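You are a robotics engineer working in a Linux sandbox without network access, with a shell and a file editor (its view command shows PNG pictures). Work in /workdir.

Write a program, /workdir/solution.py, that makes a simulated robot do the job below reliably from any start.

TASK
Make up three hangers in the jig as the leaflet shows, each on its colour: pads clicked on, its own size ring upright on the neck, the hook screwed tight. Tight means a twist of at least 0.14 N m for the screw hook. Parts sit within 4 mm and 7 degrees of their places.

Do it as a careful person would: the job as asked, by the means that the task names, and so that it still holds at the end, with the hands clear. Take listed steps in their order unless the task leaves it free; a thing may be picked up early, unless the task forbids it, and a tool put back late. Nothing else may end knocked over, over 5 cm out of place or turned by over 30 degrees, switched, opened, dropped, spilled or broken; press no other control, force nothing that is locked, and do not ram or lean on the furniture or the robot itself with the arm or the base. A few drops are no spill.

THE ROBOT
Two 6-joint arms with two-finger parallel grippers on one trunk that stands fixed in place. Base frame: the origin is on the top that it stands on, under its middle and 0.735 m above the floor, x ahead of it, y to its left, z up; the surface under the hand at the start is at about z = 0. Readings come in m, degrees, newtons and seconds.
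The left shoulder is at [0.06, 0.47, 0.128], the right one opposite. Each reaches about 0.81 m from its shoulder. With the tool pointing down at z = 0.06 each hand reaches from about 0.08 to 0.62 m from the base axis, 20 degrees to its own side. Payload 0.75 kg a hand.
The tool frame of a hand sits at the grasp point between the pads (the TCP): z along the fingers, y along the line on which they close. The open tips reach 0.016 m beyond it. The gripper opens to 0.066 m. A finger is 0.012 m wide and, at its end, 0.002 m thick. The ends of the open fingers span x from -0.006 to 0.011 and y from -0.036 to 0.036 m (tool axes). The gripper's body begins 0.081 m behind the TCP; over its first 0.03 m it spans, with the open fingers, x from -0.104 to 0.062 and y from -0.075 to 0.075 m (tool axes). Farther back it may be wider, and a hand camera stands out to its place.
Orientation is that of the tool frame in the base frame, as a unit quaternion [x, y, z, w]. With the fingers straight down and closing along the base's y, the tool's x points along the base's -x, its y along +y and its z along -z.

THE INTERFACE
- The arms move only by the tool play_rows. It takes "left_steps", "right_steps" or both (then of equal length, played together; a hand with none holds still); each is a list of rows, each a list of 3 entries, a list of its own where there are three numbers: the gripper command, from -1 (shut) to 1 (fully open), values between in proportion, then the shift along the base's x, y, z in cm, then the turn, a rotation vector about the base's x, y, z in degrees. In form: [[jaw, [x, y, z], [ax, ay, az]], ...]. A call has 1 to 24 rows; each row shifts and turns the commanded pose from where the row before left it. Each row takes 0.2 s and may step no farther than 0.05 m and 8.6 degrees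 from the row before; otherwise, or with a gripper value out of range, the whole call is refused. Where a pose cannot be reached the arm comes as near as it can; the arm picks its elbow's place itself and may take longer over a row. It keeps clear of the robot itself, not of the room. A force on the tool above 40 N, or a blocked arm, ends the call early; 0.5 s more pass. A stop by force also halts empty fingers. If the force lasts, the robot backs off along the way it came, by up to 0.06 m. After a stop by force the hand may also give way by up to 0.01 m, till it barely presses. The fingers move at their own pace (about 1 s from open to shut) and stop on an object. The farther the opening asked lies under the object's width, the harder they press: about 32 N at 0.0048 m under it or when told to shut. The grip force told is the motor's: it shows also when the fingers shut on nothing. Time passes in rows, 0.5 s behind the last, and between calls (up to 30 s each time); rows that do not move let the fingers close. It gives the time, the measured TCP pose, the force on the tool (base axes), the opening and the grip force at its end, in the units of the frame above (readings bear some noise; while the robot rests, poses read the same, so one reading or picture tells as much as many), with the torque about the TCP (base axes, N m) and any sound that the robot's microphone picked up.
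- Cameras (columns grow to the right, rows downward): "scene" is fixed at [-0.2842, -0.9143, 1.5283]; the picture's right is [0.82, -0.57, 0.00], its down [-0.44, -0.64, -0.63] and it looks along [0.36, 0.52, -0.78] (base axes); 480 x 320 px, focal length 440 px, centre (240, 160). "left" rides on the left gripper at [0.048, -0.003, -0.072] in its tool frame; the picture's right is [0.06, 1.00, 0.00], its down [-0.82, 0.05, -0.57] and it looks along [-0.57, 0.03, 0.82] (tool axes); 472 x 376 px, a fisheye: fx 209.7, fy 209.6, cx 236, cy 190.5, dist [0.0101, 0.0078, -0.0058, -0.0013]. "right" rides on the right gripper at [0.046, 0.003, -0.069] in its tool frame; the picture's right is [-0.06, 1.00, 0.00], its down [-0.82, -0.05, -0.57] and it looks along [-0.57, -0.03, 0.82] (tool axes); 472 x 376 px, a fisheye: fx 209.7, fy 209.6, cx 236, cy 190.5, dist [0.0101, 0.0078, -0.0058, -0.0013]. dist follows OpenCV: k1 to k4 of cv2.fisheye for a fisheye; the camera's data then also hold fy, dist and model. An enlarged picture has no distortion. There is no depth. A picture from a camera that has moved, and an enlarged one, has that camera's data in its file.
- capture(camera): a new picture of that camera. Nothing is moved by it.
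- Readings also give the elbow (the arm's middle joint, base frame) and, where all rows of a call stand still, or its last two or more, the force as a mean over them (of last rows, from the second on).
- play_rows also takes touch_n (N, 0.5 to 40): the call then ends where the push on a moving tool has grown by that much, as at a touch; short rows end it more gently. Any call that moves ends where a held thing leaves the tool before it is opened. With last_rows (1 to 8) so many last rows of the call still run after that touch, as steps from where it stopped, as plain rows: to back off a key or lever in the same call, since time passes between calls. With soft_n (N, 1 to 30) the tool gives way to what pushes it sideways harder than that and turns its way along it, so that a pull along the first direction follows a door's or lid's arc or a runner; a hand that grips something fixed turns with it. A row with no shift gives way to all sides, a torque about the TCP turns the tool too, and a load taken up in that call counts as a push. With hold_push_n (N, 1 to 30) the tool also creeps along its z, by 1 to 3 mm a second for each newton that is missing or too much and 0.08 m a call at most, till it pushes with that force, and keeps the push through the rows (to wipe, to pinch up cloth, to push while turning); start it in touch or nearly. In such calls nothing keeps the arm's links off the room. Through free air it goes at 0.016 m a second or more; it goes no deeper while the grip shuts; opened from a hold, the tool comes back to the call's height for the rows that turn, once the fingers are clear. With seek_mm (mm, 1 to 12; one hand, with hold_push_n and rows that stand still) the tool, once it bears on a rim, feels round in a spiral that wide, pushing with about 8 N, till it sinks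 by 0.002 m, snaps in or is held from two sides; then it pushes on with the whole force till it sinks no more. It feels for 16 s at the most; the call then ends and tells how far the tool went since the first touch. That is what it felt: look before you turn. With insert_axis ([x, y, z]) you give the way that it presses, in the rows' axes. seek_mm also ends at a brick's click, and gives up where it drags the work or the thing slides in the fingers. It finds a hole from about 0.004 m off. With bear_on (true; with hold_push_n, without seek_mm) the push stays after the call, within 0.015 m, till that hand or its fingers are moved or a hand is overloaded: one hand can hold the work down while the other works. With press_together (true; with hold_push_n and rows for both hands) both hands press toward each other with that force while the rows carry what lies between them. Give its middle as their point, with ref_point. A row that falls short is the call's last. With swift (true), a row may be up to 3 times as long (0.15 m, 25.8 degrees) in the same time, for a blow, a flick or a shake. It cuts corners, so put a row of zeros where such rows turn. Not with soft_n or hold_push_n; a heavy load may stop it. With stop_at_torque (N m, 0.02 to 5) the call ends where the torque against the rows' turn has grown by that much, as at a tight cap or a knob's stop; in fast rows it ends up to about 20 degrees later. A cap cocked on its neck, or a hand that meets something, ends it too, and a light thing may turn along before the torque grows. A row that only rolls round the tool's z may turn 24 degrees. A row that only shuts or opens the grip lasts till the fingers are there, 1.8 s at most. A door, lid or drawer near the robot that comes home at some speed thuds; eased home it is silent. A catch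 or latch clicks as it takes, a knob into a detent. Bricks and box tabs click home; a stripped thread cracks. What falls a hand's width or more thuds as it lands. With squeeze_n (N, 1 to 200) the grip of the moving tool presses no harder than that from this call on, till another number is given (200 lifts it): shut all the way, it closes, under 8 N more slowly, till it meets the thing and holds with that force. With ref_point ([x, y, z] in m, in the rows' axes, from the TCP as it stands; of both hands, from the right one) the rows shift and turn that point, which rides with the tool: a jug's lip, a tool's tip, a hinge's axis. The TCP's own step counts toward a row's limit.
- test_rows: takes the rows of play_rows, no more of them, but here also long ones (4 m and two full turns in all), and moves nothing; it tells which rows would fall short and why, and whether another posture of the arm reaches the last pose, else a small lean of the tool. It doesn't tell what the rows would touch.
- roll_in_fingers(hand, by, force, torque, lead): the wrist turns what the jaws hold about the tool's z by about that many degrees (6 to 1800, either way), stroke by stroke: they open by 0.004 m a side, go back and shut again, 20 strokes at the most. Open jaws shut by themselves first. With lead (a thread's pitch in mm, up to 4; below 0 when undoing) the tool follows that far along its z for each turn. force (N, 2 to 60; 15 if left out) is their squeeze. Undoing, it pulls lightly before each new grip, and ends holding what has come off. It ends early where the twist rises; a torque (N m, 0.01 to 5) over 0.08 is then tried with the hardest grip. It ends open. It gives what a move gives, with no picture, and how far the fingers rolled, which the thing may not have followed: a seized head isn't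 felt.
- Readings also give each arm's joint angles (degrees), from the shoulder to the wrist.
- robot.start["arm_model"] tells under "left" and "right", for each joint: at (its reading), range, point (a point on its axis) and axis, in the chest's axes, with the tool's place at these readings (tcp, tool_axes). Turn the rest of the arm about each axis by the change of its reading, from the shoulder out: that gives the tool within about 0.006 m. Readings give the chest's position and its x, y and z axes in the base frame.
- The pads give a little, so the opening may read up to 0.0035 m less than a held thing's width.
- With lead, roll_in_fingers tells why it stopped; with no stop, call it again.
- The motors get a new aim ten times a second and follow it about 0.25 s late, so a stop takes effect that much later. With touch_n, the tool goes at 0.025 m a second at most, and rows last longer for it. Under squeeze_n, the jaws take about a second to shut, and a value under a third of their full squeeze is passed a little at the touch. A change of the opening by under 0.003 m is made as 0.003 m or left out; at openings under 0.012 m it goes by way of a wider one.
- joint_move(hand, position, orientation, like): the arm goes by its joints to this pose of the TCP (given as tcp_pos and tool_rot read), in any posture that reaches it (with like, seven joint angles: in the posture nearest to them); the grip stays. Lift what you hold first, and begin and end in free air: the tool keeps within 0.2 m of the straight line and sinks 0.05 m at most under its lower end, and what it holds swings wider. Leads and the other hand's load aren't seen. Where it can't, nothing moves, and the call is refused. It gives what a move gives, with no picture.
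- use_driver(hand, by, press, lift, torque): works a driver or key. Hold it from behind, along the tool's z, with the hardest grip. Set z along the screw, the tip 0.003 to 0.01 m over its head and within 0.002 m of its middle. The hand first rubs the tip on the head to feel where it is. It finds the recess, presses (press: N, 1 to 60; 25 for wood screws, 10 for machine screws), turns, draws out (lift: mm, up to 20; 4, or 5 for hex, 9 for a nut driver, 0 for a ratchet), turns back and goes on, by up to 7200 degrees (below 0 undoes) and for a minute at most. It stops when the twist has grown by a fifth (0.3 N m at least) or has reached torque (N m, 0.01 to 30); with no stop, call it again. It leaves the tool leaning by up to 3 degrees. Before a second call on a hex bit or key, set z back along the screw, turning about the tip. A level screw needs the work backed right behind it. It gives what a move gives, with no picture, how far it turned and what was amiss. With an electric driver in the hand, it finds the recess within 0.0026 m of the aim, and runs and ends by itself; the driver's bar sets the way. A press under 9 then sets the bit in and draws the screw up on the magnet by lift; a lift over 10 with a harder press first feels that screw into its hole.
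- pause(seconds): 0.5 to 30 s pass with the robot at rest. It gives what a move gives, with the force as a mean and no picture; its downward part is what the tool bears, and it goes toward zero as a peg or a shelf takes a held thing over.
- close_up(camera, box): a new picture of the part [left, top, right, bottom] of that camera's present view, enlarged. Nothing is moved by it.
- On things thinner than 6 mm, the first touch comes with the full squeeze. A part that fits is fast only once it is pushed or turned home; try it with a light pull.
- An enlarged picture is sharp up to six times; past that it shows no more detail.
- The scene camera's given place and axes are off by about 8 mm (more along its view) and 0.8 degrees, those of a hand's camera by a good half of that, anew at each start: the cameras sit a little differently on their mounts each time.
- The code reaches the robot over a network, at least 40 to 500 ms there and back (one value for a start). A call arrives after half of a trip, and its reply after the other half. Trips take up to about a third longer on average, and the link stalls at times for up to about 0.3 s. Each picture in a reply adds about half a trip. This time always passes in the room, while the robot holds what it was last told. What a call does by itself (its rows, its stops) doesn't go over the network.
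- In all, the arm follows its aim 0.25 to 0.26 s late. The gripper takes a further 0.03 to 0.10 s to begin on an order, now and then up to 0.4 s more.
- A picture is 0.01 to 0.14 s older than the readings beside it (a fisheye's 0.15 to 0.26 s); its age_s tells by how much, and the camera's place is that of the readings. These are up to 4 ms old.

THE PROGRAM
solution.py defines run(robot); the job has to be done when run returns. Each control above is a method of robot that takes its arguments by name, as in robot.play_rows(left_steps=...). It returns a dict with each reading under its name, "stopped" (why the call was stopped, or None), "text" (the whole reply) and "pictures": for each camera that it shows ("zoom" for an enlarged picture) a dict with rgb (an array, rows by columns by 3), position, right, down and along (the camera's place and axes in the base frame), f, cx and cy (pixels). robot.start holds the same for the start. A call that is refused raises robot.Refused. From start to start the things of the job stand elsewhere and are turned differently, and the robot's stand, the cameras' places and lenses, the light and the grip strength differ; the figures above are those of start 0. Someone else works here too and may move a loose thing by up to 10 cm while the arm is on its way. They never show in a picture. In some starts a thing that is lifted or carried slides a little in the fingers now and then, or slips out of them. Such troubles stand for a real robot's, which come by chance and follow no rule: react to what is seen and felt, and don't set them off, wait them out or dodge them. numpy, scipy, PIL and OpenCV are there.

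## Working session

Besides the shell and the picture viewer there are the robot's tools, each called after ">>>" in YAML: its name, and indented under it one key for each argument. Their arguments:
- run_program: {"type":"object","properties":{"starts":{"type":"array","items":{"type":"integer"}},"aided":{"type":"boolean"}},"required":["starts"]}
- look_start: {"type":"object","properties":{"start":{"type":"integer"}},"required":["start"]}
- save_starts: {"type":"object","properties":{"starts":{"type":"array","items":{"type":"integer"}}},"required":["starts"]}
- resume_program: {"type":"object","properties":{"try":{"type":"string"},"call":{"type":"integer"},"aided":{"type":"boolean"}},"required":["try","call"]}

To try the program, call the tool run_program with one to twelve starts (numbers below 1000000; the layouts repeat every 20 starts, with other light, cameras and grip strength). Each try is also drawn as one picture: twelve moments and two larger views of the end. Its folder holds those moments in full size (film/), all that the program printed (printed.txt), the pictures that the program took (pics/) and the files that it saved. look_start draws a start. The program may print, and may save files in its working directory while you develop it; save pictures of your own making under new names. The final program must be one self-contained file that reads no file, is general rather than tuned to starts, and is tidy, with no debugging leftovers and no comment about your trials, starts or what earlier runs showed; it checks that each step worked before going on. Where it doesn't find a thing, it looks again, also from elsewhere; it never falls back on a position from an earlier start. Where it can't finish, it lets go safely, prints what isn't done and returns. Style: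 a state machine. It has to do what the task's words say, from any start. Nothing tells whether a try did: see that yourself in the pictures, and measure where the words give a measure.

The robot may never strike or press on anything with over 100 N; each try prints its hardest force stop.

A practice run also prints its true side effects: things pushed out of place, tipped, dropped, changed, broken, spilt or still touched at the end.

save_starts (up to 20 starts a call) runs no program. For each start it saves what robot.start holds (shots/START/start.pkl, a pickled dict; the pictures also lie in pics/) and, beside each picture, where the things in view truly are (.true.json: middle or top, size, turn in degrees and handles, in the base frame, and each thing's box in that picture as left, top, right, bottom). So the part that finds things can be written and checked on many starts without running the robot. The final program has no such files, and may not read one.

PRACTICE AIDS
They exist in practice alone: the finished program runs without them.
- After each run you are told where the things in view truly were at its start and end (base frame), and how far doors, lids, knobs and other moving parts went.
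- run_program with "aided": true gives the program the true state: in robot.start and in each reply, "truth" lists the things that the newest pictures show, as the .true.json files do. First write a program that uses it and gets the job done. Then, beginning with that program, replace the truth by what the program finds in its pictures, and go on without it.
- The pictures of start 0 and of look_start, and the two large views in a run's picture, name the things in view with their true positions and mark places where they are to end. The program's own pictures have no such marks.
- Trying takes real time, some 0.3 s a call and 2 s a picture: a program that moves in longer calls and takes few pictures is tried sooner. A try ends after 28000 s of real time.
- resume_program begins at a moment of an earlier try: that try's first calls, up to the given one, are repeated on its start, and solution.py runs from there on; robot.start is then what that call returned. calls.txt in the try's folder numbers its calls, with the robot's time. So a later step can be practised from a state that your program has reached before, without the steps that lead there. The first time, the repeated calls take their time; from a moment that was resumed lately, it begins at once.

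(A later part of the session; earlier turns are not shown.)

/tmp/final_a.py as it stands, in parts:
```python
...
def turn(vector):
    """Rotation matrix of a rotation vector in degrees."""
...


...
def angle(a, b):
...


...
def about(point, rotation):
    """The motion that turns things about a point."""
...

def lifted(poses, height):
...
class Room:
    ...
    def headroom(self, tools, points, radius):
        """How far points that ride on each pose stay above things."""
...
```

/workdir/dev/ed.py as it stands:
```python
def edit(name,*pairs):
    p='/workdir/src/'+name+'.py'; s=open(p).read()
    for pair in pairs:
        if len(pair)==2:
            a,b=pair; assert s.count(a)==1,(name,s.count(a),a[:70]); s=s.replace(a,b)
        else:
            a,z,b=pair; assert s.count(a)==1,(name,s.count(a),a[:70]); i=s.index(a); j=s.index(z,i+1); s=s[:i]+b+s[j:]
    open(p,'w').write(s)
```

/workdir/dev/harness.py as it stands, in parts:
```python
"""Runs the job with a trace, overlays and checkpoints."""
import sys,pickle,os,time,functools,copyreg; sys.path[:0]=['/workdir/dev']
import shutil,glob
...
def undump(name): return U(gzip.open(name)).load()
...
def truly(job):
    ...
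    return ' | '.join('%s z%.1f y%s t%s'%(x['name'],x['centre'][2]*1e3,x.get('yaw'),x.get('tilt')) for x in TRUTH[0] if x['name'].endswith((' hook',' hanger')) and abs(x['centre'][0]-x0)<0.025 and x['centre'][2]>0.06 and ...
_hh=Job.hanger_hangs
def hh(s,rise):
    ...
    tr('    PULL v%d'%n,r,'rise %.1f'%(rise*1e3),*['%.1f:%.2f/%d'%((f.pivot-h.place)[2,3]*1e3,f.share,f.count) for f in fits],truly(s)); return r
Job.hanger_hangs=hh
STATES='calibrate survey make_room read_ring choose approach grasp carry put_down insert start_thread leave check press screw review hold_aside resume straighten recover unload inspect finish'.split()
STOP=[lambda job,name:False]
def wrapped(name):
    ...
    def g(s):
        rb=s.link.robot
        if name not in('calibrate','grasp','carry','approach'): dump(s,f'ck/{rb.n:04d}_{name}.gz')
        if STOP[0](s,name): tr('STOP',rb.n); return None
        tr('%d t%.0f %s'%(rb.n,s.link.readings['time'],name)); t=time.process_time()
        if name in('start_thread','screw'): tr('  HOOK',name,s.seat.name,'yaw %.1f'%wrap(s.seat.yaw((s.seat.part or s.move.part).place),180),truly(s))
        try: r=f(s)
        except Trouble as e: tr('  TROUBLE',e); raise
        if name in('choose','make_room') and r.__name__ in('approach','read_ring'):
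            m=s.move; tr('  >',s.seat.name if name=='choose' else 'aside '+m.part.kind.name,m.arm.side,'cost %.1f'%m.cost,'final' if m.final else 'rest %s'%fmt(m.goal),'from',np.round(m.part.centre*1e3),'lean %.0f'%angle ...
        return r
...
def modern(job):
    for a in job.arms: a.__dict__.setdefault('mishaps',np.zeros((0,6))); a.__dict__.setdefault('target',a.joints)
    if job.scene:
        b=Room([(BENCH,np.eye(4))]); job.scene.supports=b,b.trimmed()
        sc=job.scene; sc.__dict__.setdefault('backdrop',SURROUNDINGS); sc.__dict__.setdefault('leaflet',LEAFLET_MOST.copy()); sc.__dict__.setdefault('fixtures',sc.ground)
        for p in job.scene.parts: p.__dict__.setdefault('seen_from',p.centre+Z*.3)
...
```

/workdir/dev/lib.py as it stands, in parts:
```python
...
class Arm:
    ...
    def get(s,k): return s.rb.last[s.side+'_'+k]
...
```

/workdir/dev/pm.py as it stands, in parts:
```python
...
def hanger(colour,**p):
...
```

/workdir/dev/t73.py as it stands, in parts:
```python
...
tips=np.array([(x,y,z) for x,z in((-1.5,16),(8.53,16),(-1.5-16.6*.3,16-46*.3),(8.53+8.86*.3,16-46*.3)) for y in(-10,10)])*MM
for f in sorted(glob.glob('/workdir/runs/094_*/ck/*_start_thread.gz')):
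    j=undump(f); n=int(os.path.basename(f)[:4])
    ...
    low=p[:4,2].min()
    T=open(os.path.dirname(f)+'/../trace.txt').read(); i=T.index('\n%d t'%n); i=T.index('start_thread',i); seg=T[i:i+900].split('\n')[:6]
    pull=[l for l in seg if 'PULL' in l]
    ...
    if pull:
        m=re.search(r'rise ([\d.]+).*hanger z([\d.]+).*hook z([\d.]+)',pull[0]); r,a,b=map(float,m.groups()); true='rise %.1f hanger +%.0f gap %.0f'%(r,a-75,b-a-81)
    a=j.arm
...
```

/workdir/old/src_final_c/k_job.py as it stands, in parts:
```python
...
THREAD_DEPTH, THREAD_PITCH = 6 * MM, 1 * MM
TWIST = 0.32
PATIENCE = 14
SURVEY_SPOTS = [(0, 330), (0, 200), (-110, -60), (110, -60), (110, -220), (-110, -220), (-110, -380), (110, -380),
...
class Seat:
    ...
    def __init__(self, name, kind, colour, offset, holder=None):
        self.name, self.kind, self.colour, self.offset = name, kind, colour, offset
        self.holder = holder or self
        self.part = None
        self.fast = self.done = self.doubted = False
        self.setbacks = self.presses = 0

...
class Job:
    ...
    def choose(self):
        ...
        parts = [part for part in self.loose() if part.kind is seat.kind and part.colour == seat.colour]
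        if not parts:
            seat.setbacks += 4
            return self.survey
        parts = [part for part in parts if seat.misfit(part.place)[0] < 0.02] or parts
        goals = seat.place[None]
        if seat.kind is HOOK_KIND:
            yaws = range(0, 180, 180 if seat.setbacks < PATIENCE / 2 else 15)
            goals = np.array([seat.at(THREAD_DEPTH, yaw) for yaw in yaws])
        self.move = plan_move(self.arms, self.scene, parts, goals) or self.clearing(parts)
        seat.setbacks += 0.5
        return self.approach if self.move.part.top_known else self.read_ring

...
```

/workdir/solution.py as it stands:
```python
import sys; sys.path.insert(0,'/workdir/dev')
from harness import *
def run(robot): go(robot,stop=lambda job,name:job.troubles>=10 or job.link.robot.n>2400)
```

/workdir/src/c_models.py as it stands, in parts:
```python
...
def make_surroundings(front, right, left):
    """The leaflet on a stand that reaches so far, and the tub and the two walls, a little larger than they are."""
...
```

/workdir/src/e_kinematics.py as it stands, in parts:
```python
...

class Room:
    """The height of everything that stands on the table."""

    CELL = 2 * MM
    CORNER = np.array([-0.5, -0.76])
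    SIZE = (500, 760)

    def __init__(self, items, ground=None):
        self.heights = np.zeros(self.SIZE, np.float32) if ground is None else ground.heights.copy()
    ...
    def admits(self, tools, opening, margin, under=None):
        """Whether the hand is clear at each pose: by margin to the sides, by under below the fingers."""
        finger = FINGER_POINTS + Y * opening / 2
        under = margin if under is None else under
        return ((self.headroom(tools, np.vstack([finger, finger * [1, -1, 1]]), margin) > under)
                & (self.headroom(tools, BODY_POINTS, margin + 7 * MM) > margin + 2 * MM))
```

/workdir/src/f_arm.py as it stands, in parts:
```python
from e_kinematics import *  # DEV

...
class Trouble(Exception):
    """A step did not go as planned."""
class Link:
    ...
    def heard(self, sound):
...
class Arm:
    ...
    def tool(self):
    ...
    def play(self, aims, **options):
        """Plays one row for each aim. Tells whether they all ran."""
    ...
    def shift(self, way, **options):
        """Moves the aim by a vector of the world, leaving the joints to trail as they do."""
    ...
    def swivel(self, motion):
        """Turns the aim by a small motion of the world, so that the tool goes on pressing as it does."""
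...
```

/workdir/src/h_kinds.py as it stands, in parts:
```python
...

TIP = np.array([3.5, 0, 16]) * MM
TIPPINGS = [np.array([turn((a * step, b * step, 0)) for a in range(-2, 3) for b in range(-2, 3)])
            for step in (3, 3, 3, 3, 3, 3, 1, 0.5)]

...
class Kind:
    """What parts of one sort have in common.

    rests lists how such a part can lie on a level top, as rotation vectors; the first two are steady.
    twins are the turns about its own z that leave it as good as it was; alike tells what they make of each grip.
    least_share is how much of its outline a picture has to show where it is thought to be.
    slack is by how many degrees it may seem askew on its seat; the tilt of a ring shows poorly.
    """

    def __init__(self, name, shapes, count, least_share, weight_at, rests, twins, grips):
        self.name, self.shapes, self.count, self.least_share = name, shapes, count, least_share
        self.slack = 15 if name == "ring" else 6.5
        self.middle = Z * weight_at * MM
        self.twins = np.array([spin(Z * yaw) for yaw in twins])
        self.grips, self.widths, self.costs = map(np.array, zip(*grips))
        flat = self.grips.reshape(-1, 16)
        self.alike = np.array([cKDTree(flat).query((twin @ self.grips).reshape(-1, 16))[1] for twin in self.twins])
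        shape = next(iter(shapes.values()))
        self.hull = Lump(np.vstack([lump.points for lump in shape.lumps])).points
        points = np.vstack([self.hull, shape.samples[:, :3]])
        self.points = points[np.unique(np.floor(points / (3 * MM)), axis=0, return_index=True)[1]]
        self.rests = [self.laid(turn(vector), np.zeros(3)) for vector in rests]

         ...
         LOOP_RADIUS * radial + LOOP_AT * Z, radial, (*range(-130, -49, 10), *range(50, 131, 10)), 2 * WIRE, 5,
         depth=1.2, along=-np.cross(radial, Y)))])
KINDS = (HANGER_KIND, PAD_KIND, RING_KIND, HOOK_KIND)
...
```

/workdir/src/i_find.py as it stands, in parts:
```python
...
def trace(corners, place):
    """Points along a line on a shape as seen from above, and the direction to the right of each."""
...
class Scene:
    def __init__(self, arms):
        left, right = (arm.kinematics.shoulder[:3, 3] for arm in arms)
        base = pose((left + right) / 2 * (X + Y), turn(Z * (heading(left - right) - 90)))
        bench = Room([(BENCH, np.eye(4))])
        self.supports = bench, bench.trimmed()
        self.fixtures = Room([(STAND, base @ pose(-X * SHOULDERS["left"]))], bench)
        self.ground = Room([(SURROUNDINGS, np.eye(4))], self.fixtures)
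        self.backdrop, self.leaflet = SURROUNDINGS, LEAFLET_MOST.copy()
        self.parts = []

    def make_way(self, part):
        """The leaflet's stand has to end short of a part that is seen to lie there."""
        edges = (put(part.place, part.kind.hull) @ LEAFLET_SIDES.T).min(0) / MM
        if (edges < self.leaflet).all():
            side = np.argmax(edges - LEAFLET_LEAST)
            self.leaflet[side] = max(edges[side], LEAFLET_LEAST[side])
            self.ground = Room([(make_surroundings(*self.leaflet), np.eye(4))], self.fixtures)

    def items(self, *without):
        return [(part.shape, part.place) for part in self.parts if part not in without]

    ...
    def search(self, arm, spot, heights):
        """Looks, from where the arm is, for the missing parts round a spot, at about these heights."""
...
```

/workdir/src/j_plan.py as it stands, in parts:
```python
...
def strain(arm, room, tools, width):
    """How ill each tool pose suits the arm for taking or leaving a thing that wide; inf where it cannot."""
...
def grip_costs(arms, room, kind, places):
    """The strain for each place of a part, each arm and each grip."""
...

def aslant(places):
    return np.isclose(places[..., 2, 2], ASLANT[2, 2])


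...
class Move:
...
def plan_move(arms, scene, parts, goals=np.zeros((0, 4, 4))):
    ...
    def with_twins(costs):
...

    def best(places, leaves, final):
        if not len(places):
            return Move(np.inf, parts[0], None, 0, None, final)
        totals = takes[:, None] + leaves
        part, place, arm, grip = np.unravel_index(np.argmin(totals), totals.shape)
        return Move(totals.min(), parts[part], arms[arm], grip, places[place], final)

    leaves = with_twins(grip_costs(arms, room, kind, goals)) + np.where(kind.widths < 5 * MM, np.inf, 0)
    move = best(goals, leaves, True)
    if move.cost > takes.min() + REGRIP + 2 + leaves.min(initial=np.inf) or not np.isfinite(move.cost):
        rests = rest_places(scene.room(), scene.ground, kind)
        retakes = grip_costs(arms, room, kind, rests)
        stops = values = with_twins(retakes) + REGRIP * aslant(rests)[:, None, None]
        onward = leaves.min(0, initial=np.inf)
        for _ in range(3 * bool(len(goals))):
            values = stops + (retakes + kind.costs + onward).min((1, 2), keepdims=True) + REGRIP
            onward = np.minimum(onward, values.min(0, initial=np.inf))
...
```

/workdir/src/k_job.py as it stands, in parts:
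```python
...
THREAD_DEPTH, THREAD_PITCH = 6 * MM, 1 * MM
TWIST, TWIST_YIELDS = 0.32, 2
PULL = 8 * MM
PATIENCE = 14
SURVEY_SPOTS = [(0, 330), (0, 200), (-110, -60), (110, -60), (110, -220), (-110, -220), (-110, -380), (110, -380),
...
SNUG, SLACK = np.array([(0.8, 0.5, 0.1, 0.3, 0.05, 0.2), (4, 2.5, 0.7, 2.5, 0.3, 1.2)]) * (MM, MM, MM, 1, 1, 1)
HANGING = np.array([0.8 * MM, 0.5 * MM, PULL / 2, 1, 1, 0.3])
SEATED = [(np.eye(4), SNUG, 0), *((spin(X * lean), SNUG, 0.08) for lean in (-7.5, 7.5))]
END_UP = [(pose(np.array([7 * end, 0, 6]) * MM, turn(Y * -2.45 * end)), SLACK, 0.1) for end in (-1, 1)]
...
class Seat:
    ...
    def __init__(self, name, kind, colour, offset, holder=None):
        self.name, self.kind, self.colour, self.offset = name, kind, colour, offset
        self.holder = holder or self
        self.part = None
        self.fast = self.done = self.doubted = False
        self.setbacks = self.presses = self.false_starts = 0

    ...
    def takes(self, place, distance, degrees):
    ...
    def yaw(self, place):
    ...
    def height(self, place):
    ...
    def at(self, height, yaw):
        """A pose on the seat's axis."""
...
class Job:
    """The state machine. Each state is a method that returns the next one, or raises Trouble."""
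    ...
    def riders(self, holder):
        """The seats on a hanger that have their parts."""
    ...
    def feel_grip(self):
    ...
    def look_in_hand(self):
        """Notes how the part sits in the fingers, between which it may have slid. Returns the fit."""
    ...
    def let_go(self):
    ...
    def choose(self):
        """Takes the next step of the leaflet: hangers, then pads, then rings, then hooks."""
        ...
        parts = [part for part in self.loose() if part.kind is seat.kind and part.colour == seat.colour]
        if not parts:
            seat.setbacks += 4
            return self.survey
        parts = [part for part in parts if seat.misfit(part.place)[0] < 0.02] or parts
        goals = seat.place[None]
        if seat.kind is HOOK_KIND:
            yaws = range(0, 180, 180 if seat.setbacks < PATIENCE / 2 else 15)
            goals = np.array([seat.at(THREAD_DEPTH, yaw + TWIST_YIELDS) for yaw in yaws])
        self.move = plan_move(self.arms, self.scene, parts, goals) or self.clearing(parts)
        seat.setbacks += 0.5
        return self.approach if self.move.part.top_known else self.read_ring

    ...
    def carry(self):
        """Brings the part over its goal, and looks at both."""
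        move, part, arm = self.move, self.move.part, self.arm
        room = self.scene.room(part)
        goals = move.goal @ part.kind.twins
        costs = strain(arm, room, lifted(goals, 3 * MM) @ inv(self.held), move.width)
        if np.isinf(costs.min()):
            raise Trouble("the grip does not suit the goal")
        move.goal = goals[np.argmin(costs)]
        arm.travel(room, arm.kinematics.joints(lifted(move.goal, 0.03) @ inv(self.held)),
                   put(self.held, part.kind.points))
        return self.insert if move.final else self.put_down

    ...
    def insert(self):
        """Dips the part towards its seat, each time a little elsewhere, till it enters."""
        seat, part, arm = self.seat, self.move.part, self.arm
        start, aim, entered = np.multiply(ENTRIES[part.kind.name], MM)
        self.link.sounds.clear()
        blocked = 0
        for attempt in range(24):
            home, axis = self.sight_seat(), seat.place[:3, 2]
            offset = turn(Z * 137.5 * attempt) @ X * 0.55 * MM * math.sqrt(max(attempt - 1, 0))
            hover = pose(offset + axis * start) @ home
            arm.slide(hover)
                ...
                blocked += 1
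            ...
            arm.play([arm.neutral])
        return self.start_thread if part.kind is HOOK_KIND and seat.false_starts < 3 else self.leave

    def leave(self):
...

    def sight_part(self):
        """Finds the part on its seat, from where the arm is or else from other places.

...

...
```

```bash
cd /workdir; cat > dev/t74.py <<'E'
import sys; sys.path.insert(0,'/workdir/dev')
from harness import *
import re
rows=[]
for f in sorted(glob.glob('/workdir/runs/094_*/ck/*_start_thread.gz')):
    j=undump(f); n=int(os.path.basename(f)[:4]); a=j.arm
    fing=FINGER_POINTS+Y*a.width/2
    def clr(T):
        p=put(T,np.vstack([fing,fing*[1,-1,1]]))/MM
        return p[np.hypot(p[:,0],p[:,1])<RING_RADIUS+1,2].min()
    T=open(os.path.dirname(f)+'/../trace.txt').read(); i=T.index('\n%d t'%n); i=T.index('start_thread',i); seg=T[i:i+900].split('\n')[:6]
    pull=[l for l in seg if 'PULL' in l]; true=''
    if pull:
        m=re.search(r'rise ([\d.]+).*hanger z([\d.]+).*hook z([\d.]+)',pull[0]); r,x,b=map(float,m.groups()); true='gap %.0f'%(b-x-81)
    room=j.scene.room(j.move.part)
    rows.append((clr(inv(j.held))+7.3,clr(inv(j.seat.place)@a.tool)+1.3,room.headroom(a.tool,np.vstack([fing,fing*[1,-1,1]]),0)*1e3,j.seat.height(a.tool@j.held)*1e3,angle(inv(j.held)[:3,2],-Z),f.split('/')[3][9:],n,true))
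for r in sorted(rows)[:22]: print('held %.1f now %.1f room %.1f h %.1f lean %.0f'%r[:5],*r[5:])
E
python3 dev/t74.py
```

```text
held -1.0 now 1.3 room 1.5 h 8.3 lean 56 112 775 
held -0.6 now -0.2 room 0.9 h 6.7 lean 78 112 1226 gap 9
held -0.6 now -0.1 room 1.0 h 6.6 lean 79 112 1238 gap 7
held 0.9 now -0.1 room -0.4 h 5.2 lean 76 84 981 gap 0
held 0.9 now 0.9 room 1.2 h 5.9 lean 55 129 709 gap 0
held 0.9 now 0.4 room 1.4 h 5.5 lean 75 124 973 gap 0
held 0.9 now 1.0 room -0.2 h 6.0 lean 56 84 705 gap -1
held 1.0 now 0.6 room 1.0 h 5.6 lean 66 110 578 
held 1.0 now 0.9 room 1.6 h 5.9 lean 53 112 933 gap 0
held 1.3 now 0.6 room 1.2 h 5.4 lean 46 110 933 
held 1.4 now 1.3 room 2.1 h 6.0 lean 65 84 844 gap -1
held 1.4 now 2.3 room -6.6 h 7.5 lean 75 98 807 
held 1.4 now 1.5 room 2.0 h 6.1 lean 57 98 607 gap -1
held 1.9 now 4.5 room 3.2 h 8.7 lean 43 122 993 
held 1.9 now 1.5 room 1.7 h 5.7 lean 55 132 842 gap 0
held 1.9 now 1.0 room 1.6 h 5.2 lean 63 122 852 gap 0
held 1.9 now 2.2 room 0.9 h 6.2 lean 56 98 765 gap 0
held 1.9 now 1.9 room 0.6 h 5.8 lean 63 124 835 gap 0
held 2.1 now 2.2 room 2.8 h 6.1 lean 46 75 862 gap 0
held 2.3 now 2.2 room 2.1 h 6.0 lean 55 125 865 gap 0
held 2.4 now 2.4 room 2.3 h 6.0 lean 56 125 847 gap 0
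held 2.4 now 1.9 room 2.3 h 5.5 lean 65 128 795 gap 0
```

```bash
cd /workdir; cp -r src old/src_pull; cd dev; python3 - <<'E'
from ed import edit
edit('h_kinds',
('''TIP = np.array([3.5, 0, 16]) * MM
''','''TIP = np.array([3.5, 0, 16]) * MM
FIRST_TURN = 13
'''),
('''    least_share is how''','''    play are the small turns on its seat that a grip had best leave room for.
    least_share is how'''),
('''rests, twins, grips):''','''rests, twins, grips, play=()):'''),
('''        self.grips, self.widths, self.costs =''','''        self.play = np.array([np.eye(4), *map(spin, play)])
        self.grips, self.widths, self.costs ='''),
('''         depth=1.2, along=-np.cross(radial, Y)))])''','''         depth=1.2, along=-np.cross(radial, Y)))],
    [Z * -(FIRST_TURN + 3), X * 4, X * -4, Y * 4, Y * -4])'''))
edit('j_plan',
('''def aslant(places):''','''def with_play(costs):
    """The first of these costs, raised where any of the others is out of the question."""
    return costs[0] + 1.5 * REGRIP * np.isinf(costs).any(0)


def aslant(places):'''),
('''    leaves = with_twins(grip_costs(arms, room, kind, goals)) + np.where(kind.widths < 5 * MM, np.inf, 0)
''','''    leaves = with_twins(with_play([grip_costs(arms, room, kind, goals @ way) for way in kind.play]))
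    leaves += np.where(kind.widths < 5 * MM, np.inf, 0)
'''))
edit('k_job',
('''TWIST, TWIST_YIELDS = 0.32, 2
PULL = 8 * MM
''','''TWIST = 0.32
'''),
('''HANGING = np.array([0.8 * MM, 0.5 * MM, PULL / 2, 1, 1, 0.3])
''',''),
('self.setbacks = self.presses = self.false_starts = 0','self.setbacks = self.presses = 0'),
('seat.at(THREAD_DEPTH, yaw + TWIST_YIELDS)','seat.at(THREAD_DEPTH, yaw)'),
('''        costs = strain(arm, room, lifted(goals, 3 * MM) @ inv(self.held), move.width)
        if np.isinf(costs.min()):
            raise Trouble("the grip''','''        ways = part.kind.play[:None if move.final else 1, None]
        costs = with_play(strain(arm, room, lifted(goals @ ways, 3 * MM) @ inv(self.held), move.width))
        if np.isinf(costs.min()):
            raise Trouble("the grip'''),
('        return self.start_thread if part.kind is HOOK_KIND and seat.false_starts < 3 else self.leave\n','    def sight_part(self):',
'''        return self.start_thread if part.kind is HOOK_KIND else self.leave

    def height_over_seat(self):
        self.feel_grip()
        return self.seat.height(self.arm.tool @ self.held)

    def has_sunk_to(self, height):
        """Whether the hand is low enough, and the part has not just slid or tipped between the fingers."""
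        if self.height_over_seat() > height:
            return False
        self.look_in_hand()
        part = self.move.part
        return self.height_over_seat() < height and self.seat.takes(part.place, 2 * height, part.kind.slack + 4)

    def start_thread(self):
        """Turns a hook a little way in under pressure: at the very start of its thread a touch can free it again.

        A hook gets tight facing as it did when its thread caught. So one that is not down on the thread, as when
        the fingers rest on the ring, is not turned but left to drop there in line with the hanger.
        """
        part, arm = self.move.part, self.arm
        fingers = put(lifted(inv(self.held), THREAD_DEPTH), finger_pair(arm.width)) / MM + Z * NECK_TOP
        if (fingers[np.hypot(*fingers.T[:2]) < RING_RADIUS + 1, 2] < COLLAR_TOP + RING_TOP + 0.5).any():
            return self.leave
        arm.shift(-Z * 3 * MM)
        if self.height_over_seat() > THREAD_DEPTH + MM:
            return self.leave
        room = self.scene.room(part)
        for degrees in (FIRST_TURN, 0.7 * FIRST_TURN):
            motion = about(put(arm.tool, self.held[:3, 3]), turn(Z * -degrees))
            if np.isfinite(strain(arm, room, lifted(motion @ arm.tool, 3 * MM), self.move.width)):
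                arm.swivel(motion)
                part.place = arm.tool @ self.held
                break
        return self.leave

    def leave(self):
        """Lets go of the part on its seat."""
        seat, part = self.seat, self.move.part
        part.place = seat.at(THREAD_DEPTH * (part.kind is HOOK_KIND), seat.yaw(part.place))
        seat.part, seat.fast = part, part.kind in (HANGER_KIND, RING_KIND) or self.link.heard("snap")
        for rider in self.riders(seat):
            rider.part.place = rider.place
        self.let_go()
        return self.check

'''))
edit('e_kinematics',
('''class Room:''','''def finger_pair(opening):
    finger = FINGER_POINTS + Y * opening / 2
    return np.vstack([finger, finger * [1, -1, 1]])


class Room:'''),
('''        finger = FINGER_POINTS + Y * opening / 2
        under = margin''','''        under = margin'''),
('np.vstack([finger, finger * [1, -1, 1]]), margin) > under)','finger_pair(opening), margin) > under)'))
p='/workdir/dev/harness.py'; s=open(p).read()
i=s.index('_hh=Job.hanger_hangs'); j=s.index('Job.hanger_hangs=hh\n')+len('Job.hanger_hangs=hh\n')
s=s[:i]+s[j:]
s=s.replace("if name in('start_thread','screw'):","if name in('start_thread','screw') or name=='leave' and s.seat.kind is HOOK_KIND:")
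s=s.replace("180),truly(s))","180),'h %.1f'%(s.seat.height(s.arm.tool@s.held)*1e3) if s.held is not None else truly(s))")
open(p,'w').write(s)
E
cd /workdir; python3 dev/build.py; awk 'length>120' solution.py; grep -n "def lifted" -A4 solution.py; sed -n '/def insert/,/def sight_part/p' solution.py | head -40
cat > dev/t75.py <<'E'
import sys; sys.path.insert(0,'/workdir/dev')
from harness import *
# replan every hook's first move from the checkpoints of a batch
import re
for d in sorted(glob.glob('/workdir/runs/094_*')):
    T=open(d+'/trace.txt').read()
    for m in re.finditer(r'\n(\d+) t\d+ choose\n  > (hook of the \w+) hanger (\w+) cost ([\d.]+) (\w+)',T):
        j=undump(f'{d}/ck/{int(m[1]):04d}_choose.gz'); modern(j); j.link.robot=type('R',(),dict(n=0))()
        t=time.time(); Job.choose.__wrapped__(j); v=j.move
        print(d[-8:],m[2][12:],'was',m[3],m[4],m[5],'| now',v.arm.side,'%.1f'%v.cost,'final' if v.final else 'rest','%.1fs'%(time.time()-t))
E
python3 dev/t75.py 2>&1 | awk '{ if ($6!=$11 || $4!=$9) print "CHANGED",$0; else n++ } END {print n,"same"}'
```

```text
99:def lifted(poses, height):
100-    return pose(Z * height) @ poses
101-
102-
103-def backed(tools, distance):
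    def insert(self):
        """Dips the part towards its seat, each time a little elsewhere, till it enters."""
        seat, part, arm = self.seat, self.move.part, self.arm
        start, aim, entered = np.multiply(ENTRIES[part.kind.name], MM)
        self.link.sounds.clear()
        blocked = 0
        for attempt in range(24):
            home, axis = self.sight_seat(), seat.place[:3, 2]
            offset = turn(Z * 137.5 * attempt) @ X * 0.55 * MM * math.sqrt(max(attempt - 1, 0))
            hover = pose(offset + axis * start) @ home
            arm.slide(hover)
            if self.height_over_seat() > start + 4 * MM:
                blocked += 1
            else:
                arm.slide(pose(offset + axis * aim - arm.drift(hover)) @ home, 0.004)
                if self.link.heard("snap") or self.has_sunk_to(entered):
                    break
            arm.slide(pose(axis * (start + 8 * MM)) @ home)
            arm.anchor()
            if blocked > 2 + attempt / 2:
                raise Trouble(f"something is in the way of the {seat.name}")
        else:
            raise Trouble(f"the {part.kind.name} does not enter")
        if part.kind is RING_KIND:
            arm.slide(pose(axis * 1.5 * MM) @ home, 0.004)
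        elif part.kind is PAD_KIND:
            arm.shift(-axis * 5 * MM)
            arm.play([arm.neutral])
        return self.start_thread if part.kind is HOOK_KIND else self.leave

    def height_over_seat(self):
        self.feel_grip()
        return self.seat.height(self.arm.tool @ self.held)

    def has_sunk_to(self, height):
        """Whether the hand is low enough, and the part has not just slid or tipped between the fingers."""
        if self.height_over_seat() > height:
            return False
        self.look_in_hand()
        part = self.move.part
CHANGED start110 blue was right 12.2 final | now right 12.9 rest 2.1s
CHANGED start110 yellow was right 9.1 final | now right 10.1 rest 2.4s
CHANGED start110 yellow was right 7.9 final | now right 10.0 rest 2.2s
CHANGED start122 blue was right 11.7 final | now right 12.8 rest 2.4s
CHANGED start122 red was right 5.4 final | now right 9.8 rest 2.4s
CHANGED start122 yellow was right 8.2 final | now right 9.8 rest 2.5s
CHANGED start124 red was right 6.5 final | now right 10.1 rest 2.4s
CHANGED start125 blue was right 13.0 final | now right 16.0 rest 2.6s
CHANGED start125 yellow was right 4.5 final | now right 9.2 rest 2.2s
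CHANGED start128 blue was left 8.0 final | now right 12.8 rest 2.3s
CHANGED start128 red was right 5.4 final | now right 9.8 rest 2.5s
CHANGED start129 red was right 7.3 final | now right 9.8 rest 2.5s
CHANGED _start84 red was right 6.8 final | now right 10.1 rest 2.2s
46 same
```

```bash
cd /workdir; sed -i 's/\[Z \* -(FIRST_TURN + 3), X \* 4/[Z * -FIRST_TURN, X * 4/' src/h_kinds.py; python3 dev/t75.py 2>&1 | awk '{ if ($6!=$11 || $4!=$9) print "CHANGED",$0; else n++ } END {print n,"same"}'; grep -nE "ring of the yellow|aside ring|survey|ring (ok|NO).*at \[ *(1[6-9]|2[0-9])" runs/094_start129/trace.txt | cut -c1-160 | head -20; python3 - <<'E'
import sys; sys.path.insert(0,'/workdir/dev')
from harness import *
for d in sorted(glob.glob('/workdir/runs/094_*')): print(d[-8:],undump(d+'/ck/end.gz').scene.leaflet,end='; ')
E
```

```text
CHANGED start110 blue was right 12.2 final | now right 12.9 rest 2.2s
CHANGED start110 yellow was right 9.1 final | now right 10.1 rest 2.6s
CHANGED start110 yellow was right 7.9 final | now right 10.0 rest 2.3s
CHANGED start122 blue was right 11.7 final | now right 12.8 rest 2.3s
CHANGED start122 yellow was right 8.2 final | now right 9.8 rest 2.2s
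CHANGED start125 blue was right 13.0 final | now right 16.0 rest 2.5s
CHANGED start125 yellow was right 4.5 final | now right 9.2 rest 2.4s
CHANGED start128 blue was left 8.0 final | now right 12.8 rest 2.4s
51 same
2:54 t83 survey
12:    v10 ring ok 0.93/148 at [ 177.3 -335.8   13. ] tilt 30 moved 1.2/7
359:  > ring of the yellow hanger right cost 1.3 final from [ 177. -336.   13.] lean 3 cpu 0
361:    v145 ring ok 0.90/229 at [ 177.  -335.5   12.3] tilt 27 moved 1.0/4
363:    v146 ring ok 0.81/177 at [ 178.4 -333.3   46.7] tilt 29 moved 0.6/1
515:932 t1333 survey
578:1231 t1695 survey
603:1272 t1760 survey
609:1278 t1769 survey
615:1284 t1776 survey
627:1304 t1811 survey
629:survey: there is no clear way
631:1308 t1817 survey
644:1433 t1996 survey
646:survey: there is no clear way
648:1438 t2004 survey
654:1712 t2386 survey
start110 [-188.  290.  270.]; start112 [-188.  290.  270.]; start116 [-188.   290.   258.9]; start122 [-188.  290.  270.]; start124 [-188.  290.  270.]; start125 [-189.1  290.   270. ]; start128 [-191.2  290.   270. ]; start129 [-194.6  290.   270. ]; start132 [-188.  290.  270.]; _start75 [-188.   233.5  270. ]; _start84 [-188.  290.  270.]; _start98 [-188.   256.2  270. ]; 
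```

```bash
cd /workdir/dev; python3 - <<'E'
from ed import edit
edit('i_find',('''        self.backdrop, self.leaflet = SURROUNDINGS, LEAFLET_MOST.copy()
''','''        self.backdrop = SURROUNDINGS
'''),
('    def make_way(self, part):','    def items(self','''    def make_way(self, part):
        """The leaflet's stand has to end short of a part that is seen to lie there, on one side or another."""
        edges = (put(part.place, part.kind.hull) @ LEAFLET_SIDES.T).min(0) / MM
        cuts = np.where(np.eye(3), edges, LEAFLET_MOST)[edges > LEAFLET_LEAST]
        if len(cuts) and (edges < LEAFLET_MOST).all():
            ground = Room([(make_surroundings(*cut), np.eye(4)) for cut in cuts], self.fixtures)
            ground.heights = np.minimum(ground.heights, self.ground.heights)
            self.ground = ground

'''))
p='/workdir/dev/harness.py'; s=open(p).read()
s=s.replace(" sc.__dict__.setdefault('leaflet',LEAFLET_MOST.copy());","")
open(p,'w').write(s)
E
cd /workdir; grep -nE "^[0-9]+ t[0-9]+ choose" -A1 runs/094_start129/trace.txt | grep -B1 -E "> (ring|hook|aside)" | cut -c1-130 | head -24; cat runs/091_start129/printed.txt | head; python3 - <<'E'
a=[l.split() for l in open('/workdir/runs/091_start129/calls.txt') if l[0].isdigit()]
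b=[l.split() for l in open('/workdir/runs/094_start129/calls.txt') if l[0].isdigit()]
code={'play_rows':'p','joint_move':'j','capture':'c','close_up':'z'}
A=''.join(code.get(l[3],'?') for l in a); B=''.join(code.get(l[3],'?') for l in b)
for k in range(400,800,100): print(k,A[k:k+100]); print(k,B[k:k+100]); print()
E
```

```text
292:531 t705 choose
293-  > ring of the blue hanger right cost 4.4 final from [  57. -261.   18.] lean 45 cpu 0
--
297:537 t712 choose
298-  > ring of the blue hanger right cost 4.5 final from [  57. -260.   18.] lean 45 cpu 0
--
335:603 t787 choose
336-  > ring of the red hanger right cost 3.8 final from [-152. -272.   18.] lean 45 cpu 0
--
340:609 t796 choose
341-  > ring of the red hanger right cost 3.8 final from [-152. -272.   18.] lean 45 cpu 0
--
358:633 t825 choose
359-  > ring of the yellow hanger right cost 1.3 final from [ 177. -336.   13.] lean 3 cpu 0
--
378:664 t865 choose
379-  > hook of the blue hanger right cost 11.8 rest [-201.5  -11.9   13.2] [ 57 -99 -85] from [  92. -421.   16.] lean 10 cpu 2
--
387:684 t900 choose
388-  > hook of the blue hanger left cost 6.6 final from [-222.    0.    9.] lean 44 cpu 0
--
434:819 t1182 choose
435-  > hook of the red hanger right cost 7.3 final from [ 188. -432.   11.] lean 26 cpu 0
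--
check: the hook of the red hanger is not where it was put
carry: the grip does not suit the goal
choose: there is no way to fetch the hook of the yellow hanger
insert: the hook does not enter
Not done: ring of the yellow hanger
400 pppjpjczpppppzjpjczppzppppczjpjpppppppppczjpjczpppppzjpjzppppjpjczjpjczpppppzjpjczppzppppczjpjpppppp
400 ppppczjpjczjpjczpppppzjpjzppppjpjczpppppzjpjczppzppppczjpjpppppppppczjpjczpppppzjpjzppppjpjczjpjczpp

500 ppczjpjpczjpjczpppppzjpjczppzpppczjpjpczjpjczpppppzjppjczpppjczpppjczpppjczpppjczppzpppczjpjczjpjpcj
500 pppzjpjczppzppppczjpjppppppppczjpjpczjpjczpppppzjpjczpppjczpppjczpppjczpppjczpppjczpppjczpppjczppzpp

600 pjpcjpjpcjpjpcjpjpcjpjpcjpjpcjpjjpjpcjpjjpjpcjpjjpjpcjpjpcjpjpcjpjpcjpjpcjpjpcjpjjpjpcjpjpcjpjpcjpjp
600 pczjpjpczjpjczpppppzjpjczppzpppczjppjczpppppzjpjczpppjczppzpppczjpjczpppppzjppjzppppjppjjppjczpppppz

700 cjpjpcjpjpcjpjpcjppjjpjpcjpjpcjpjpcjpjpcjpjpcjpjpcjpjpcjpjpcjpjjpjpcjpjpcjpjpcjpjpcjpjpcjpjpcjpjpcjp
700 jppjczppzpppcpppczjpjcpppppppjppppppjppppppjppppppjppppppjppppppjppppppjppppppjppppppjppppppjppppppj
```

```bash
cd /workdir; ls; wc -l src/*; python3 dev/build.py; wc -l solution.py; cat dev/stub.sh; cat dev/from.sh
```

```text
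dev
old
pics
runs
shots
solution.py
src
start0
view
      0 src/__pycache__
    207 src/a_geometry.py
    216 src/b_vision.py
     82 src/c_models.py
     99 src/d_parts.py
    213 src/e_kinematics.py
    387 src/f_arm.py
     90 src/g_setup.py
    105 src/h_kinds.py
    339 src/i_find.py
    155 src/j_plan.py
    744 src/k_job.py
   2637 total
2633 solution.py
#!/bin/bash
cat > /workdir/solution.py <<'E'
import sys; sys.path.insert(0,'/workdir/dev')
from harness import *
def run(robot): go(robot,stop=lambda job,name:job.troubles>=10 or job.link.robot.n>2400)
E
#!/bin/bash
# from.sh RUN_START CALL STATE : stub that goes on from a checkpoint to the end
cat > /workdir/solution.py <<F
import sys; sys.path.insert(0,'/workdir/dev')
from harness import *
def run(robot): go(robot,ck=('$1',$2),state='$3',stop=lambda job,name:job.troubles>=10 or job.link.robot.n>2400)
Fwc: src/__pycache__: Is a directory
```

```bash
cd /workdir; cat dev/harness.py
```

```text
"""Runs the job with a trace, overlays and checkpoints."""
import sys,pickle,os,time,functools,copyreg; sys.path[:0]=['/workdir/dev']
import shutil,glob
if os.path.basename(os.getcwd())[:3].isdigit() and not os.path.exists('src'): shutil.copytree('/workdir/src','src',ignore=shutil.ignore_patterns('__pycache__'))
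sys.path.insert(0,'/workdir/src')
import k_job,i_find,f_arm,j_plan,h_kinds
from k_job import *
from lib import Log
from vis import draw
np.set_printoptions(suppress=True,linewidth=200,precision=1)
SHAPES=[BENCH,SURROUNDINGS,STAND,*FINGERS.values(),*HANGERS.values(),*RINGS.values(),PAD,HOOK,*KINDS]
class P(pickle.Pickler):
    def persistent_id(s,o):
        if isinstance(o,(Shape,Kind)):
            for n,x in enumerate(SHAPES):
                if x is o: return n
        if isinstance(o,Log): return -1
class U(pickle.Unpickler):
    def persistent_load(s,n): return SHAPES[n] if n>=0 else None
Room.__getstate__=lambda s:dict(heights=s.heights.astype(np.float32),widened={})
import gzip
def dump(job,name):
    with gzip.open(name,'wb',1) as f: P(f).dump(job)
def undump(name): return U(gzip.open(name)).load()
TR=[None]; JOB=[None]; N=[0]
def tr(*a):
    if TR[0]: print(*a,file=TR[0],flush=True)
def fmt(T): return '%s %s'%(np.round(T[:3,3]*1e3,1),np.round(turn_of(T)).astype(int))
def snap(view,items,name,text):
    N[0]+=1; os.makedirs('v',exist_ok=True)
    cv2.imwrite(f'v/{N[0]:03d}_{name}.jpg',draw(view,items,1,200/np.percentile(view.rgb,98),pitch=7,text=text)); return N[0]
_match=Scene.match
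def match(s,view,part,places,*a,**k):
    if TR[0]: os.makedirs('m',exist_ok=True); dump((view,part,list(places),a,[p for p in s.parts if p is not part],sys._getframe(1).f_code.co_name),f'm/{N[0]+1:03d}.gz')
    f=_match(s,view,part,places,*a,**k)
    n=snap(view,[(part.shape,f.place)],part.kind.name,'%.2f'%f.score)
    d=gap(places[3 if len(places)==7 else 0],f.place)
    tr('    v%d %s %s %.2f/%d at %s tilt %.0f moved %.1f/%.0f'%(n,part.kind.name,'ok' if f.good else 'NO',f.score,f.count,np.round(put(f.place,part.kind.middle)*1e3,1),angle(f.place[:3,2],Z),d[0]*1e3,d[1])); return f
Scene.match=match
_ls=i_find.lettering_sense
def ls(view,ring):
    r=_ls(view,ring); tr('      letters',r); return r
i_find.lettering_sense=ls
LAST=[None]
_ph=Job.place_hanger
def ph(s,holder,place):
    b=sys._getframe(1).f_locals.get('best')
    if b: LAST[0]=b
    return _ph(s,holder,place)
Job.place_hanger=ph
_sl=Arm.slide
def sl(s,goal,*a,**k):
    before=s.tool; r=_sl(s,goal,*a,**k); fr=sys._getframe(1)
    if TR[0]: print(s.link.robot.n,s.side,fr.f_code.co_name,fr.f_lineno-fr.f_code.co_firstlineno,*np.round(np.concatenate([goal[:3,3]-before[:3,3],s.tool[:3,3]-goal[:3,3],goal[:3,3]-s.kinematics.shoulder[:3,3]])*1e3,2),*np.round(s.joints-s.kinematics.joints(goal),3),*np.round(s.kinematics.joints(goal),2),*np.round(s.kinematics.joints(goal)-s.kinematics.joints(before),2),file=open('slides.txt','a'))
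    return r
Arm.slide=sl
_fh=Job.follow_hanger
def fh(s,holder,views,*a):
    if TR[0]: os.makedirs('m',exist_ok=True); dump((views,holder.part,holder.place,[p for p in s.scene.parts if p is not holder.part]),f'm/f{N[0]+1:03d}.gz')
    r=_fh(s,holder,views,*a); n=snap(views[-1],[(holder.part.shape,holder.part.place)],'follow','')
    tr('    v%d follow %.2f'%(n,r),np.round(holder.part.place[:3,3]*1e3,1),'lean %.1f'%angle(holder.part.place[:3,2],Z)); return r
Job.follow_hanger=fh
_tb=Arm.take_bearings
def tb(s,view,*a,**k):
    before=s.tool; r=_tb(s,view,*a,**k)
    if JOB[0] and JOB[0].scene and (not r or gap(before,s.tool)[0]>.0006): tr('    bearings',r,'%.1f'%(gap(before,s.tool)[0]*1e3))
    return r
Arm.take_bearings=tb
_call=Link.call
def call(s,control,**kw):
    r=_call(s,control,**kw)
    if r.get('truth') and control=='capture': t=r['truth']; TRUTH[0]=t['things'] if isinstance(t,dict) else t
    if 'time' in r:
        ex=[x[:120] for x in r['text'].splitlines() if x.startswith(('heard','stopped')) or 'out of reach' in x]
        if ex: tr('    !',s.robot.n,*ex)
    return r
Link.call=call
_fg=Job.height_over_seat
def fg(s):
    import linecache; fr=sys._getframe(1)
    if fr.f_code.co_name=='has_sunk_to':
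        tr('    peck',np.round((put(s.arm.tool,s.held[:3,3])-s.seat.place[:3,3])*1e3,1),s.arm.reading('ft_force'),s.arm.width)
    return _fg(s)
Job.height_over_seat=fg
_tw=Arm.twist
def tw(s,*a):
    q=s.joints[5]; r=_tw(s,*a); tr('    twist %.0f>%.0f'%(q,s.joints[5]),r,s.width); return r
Arm.twist=tw
_sh=Arm.shift
def sh(s,*a,**k):
    r=_sh(s,*a,**k); tr('    shift',np.round(put(s.tool,TIP)*1e3,1),s.reading('ft_force')); return r
Arm.shift=sh
_sw=Arm.swivel
def sw(s,m):
    r=_sw(s,m); tr('    swivel %.0f'%norm(turn_of(m)),s.side,s.reading('ft_force'),s.width); return r
Arm.swivel=sw
TRUTH=[[]]
def truly(job):
    x0=0.371+job.seat.holder.offset[0,3]
    return ' | '.join('%s z%.1f y%s t%s'%(x['name'],x['centre'][2]*1e3,x.get('yaw'),x.get('tilt')) for x in TRUTH[0] if x['name'].endswith((' hook',' hanger')) and abs(x['centre'][0]-x0)<0.025 and x['centre'][2]>0.06 and abs(x['centre'][1]-.04)<.1)
STATES='calibrate survey make_room read_ring choose approach grasp carry put_down insert start_thread leave check press screw review hold_aside resume straighten recover unload inspect finish'.split()
STOP=[lambda job,name:False]
def wrapped(name):
    f=getattr(Job,name)
    @functools.wraps(f)
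    def g(s):
        rb=s.link.robot
        if name not in('calibrate','grasp','carry','approach'): dump(s,f'ck/{rb.n:04d}_{name}.gz')
        if STOP[0](s,name): tr('STOP',rb.n); return None
        tr('%d t%.0f %s'%(rb.n,s.link.readings['time'],name)); t=time.process_time()
        if name in('start_thread','screw') or name=='leave' and s.seat.kind is HOOK_KIND: tr('  HOOK',name,s.seat.name,'yaw %.1f'%wrap(s.seat.yaw((s.seat.part or s.move.part).place),180),'h %.1f'%(s.seat.height(s.arm.tool@s.held)*1e3) if s.held is not None else truly(s))
        try: r=f(s)
        except Trouble as e: tr('  TROUBLE',e); raise
        if name in('choose','make_room') and r.__name__ in('approach','read_ring'):
            m=s.move; tr('  >',s.seat.name if name=='choose' else 'aside '+m.part.kind.name,m.arm.side,'cost %.1f'%m.cost,'final' if m.final else 'rest %s'%fmt(m.goal),'from',np.round(m.part.centre*1e3),'lean %.0f'%angle((m.part.place@m.grip)[:3,2],-Z),'cpu %.0f'%(time.process_time()-t))
        return r
    setattr(Job,name,g)
for n in STATES: wrapped(n)
def modern(job):
    for a in job.arms: a.__dict__.setdefault('mishaps',np.zeros((0,6))); a.__dict__.setdefault('target',a.joints)
    if job.scene:
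        b=Room([(BENCH,np.eye(4))]); job.scene.supports=b,b.trimmed()
        sc=job.scene; sc.__dict__.setdefault('backdrop',SURROUNDINGS); sc.__dict__.setdefault('fixtures',sc.ground)
        for p in job.scene.parts: p.__dict__.setdefault('seen_from',p.centre+Z*.3)
def go(robot,ck=None,state=None,stop=None):
    os.makedirs('ck',exist_ok=True); TR[0]=open('trace.txt','w')
    if stop: STOP[0]=stop
    rb=Log(robot)
    if ck:
        run,n=ck; f=sorted(glob.glob(f'/workdir/runs/{run}/ck/{n:04d}_{state or "*"}.gz'),key=os.path.getmtime)[0]
        job=undump(f); job.link.robot=rb; rb.n=n; state=os.path.basename(f)[5:-3]
        for k,v in dict(holders=[x for x in job.seats if x.holder is x],paused=None,inspected=False).items(): job.__dict__.setdefault(k,v)
        for x in job.seats: x.__dict__.setdefault('doubted',False); x.__dict__.setdefault('false_starts',0)
        modern(job)
        if job.move: job.move.__dict__.setdefault('frees',None)
    else: job=Job(rb); state='calibrate'
    JOB[0]=job; sys.stdout=TR[0]; job.run(getattr(job,state)); dump(job,'ck/end.gz')
    tr('END t%.0f'%job.link.readings['time'],'calls',rb.n,'cpu %.0f'%time.process_time(),'troubles',job.troubles)
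def spy(robot,test,until=1e9):
    """After each play_rows, traces the truth of the things that pass a test."""
    inner=Link.call
    def call(s,control,**kw):
        r=inner(s,control,**kw)
        if control=='play_rows' and s.robot.n<=until:
            t=robot.capture(camera='scene').get('truth',[]); t=t['things'] if isinstance(t,dict) else t
            a=JOB[0].arm
            tr('      spy',s.robot.n,np.round(a.tool[:3,3]*1e3,1),'q6 %.0f'%a.joints[5],a.reading('ft_force'),a.reading('wrist_torque'),'w%.1f'%(a.width*1e3),' | '.join('%s %s y%s t%s'%(x['name'],np.round(np.array(x['centre'])*1e3,1),x.get('yaw'),x.get('tilt')) for x in t if test(x)))
        return r
    Link.call=call
```

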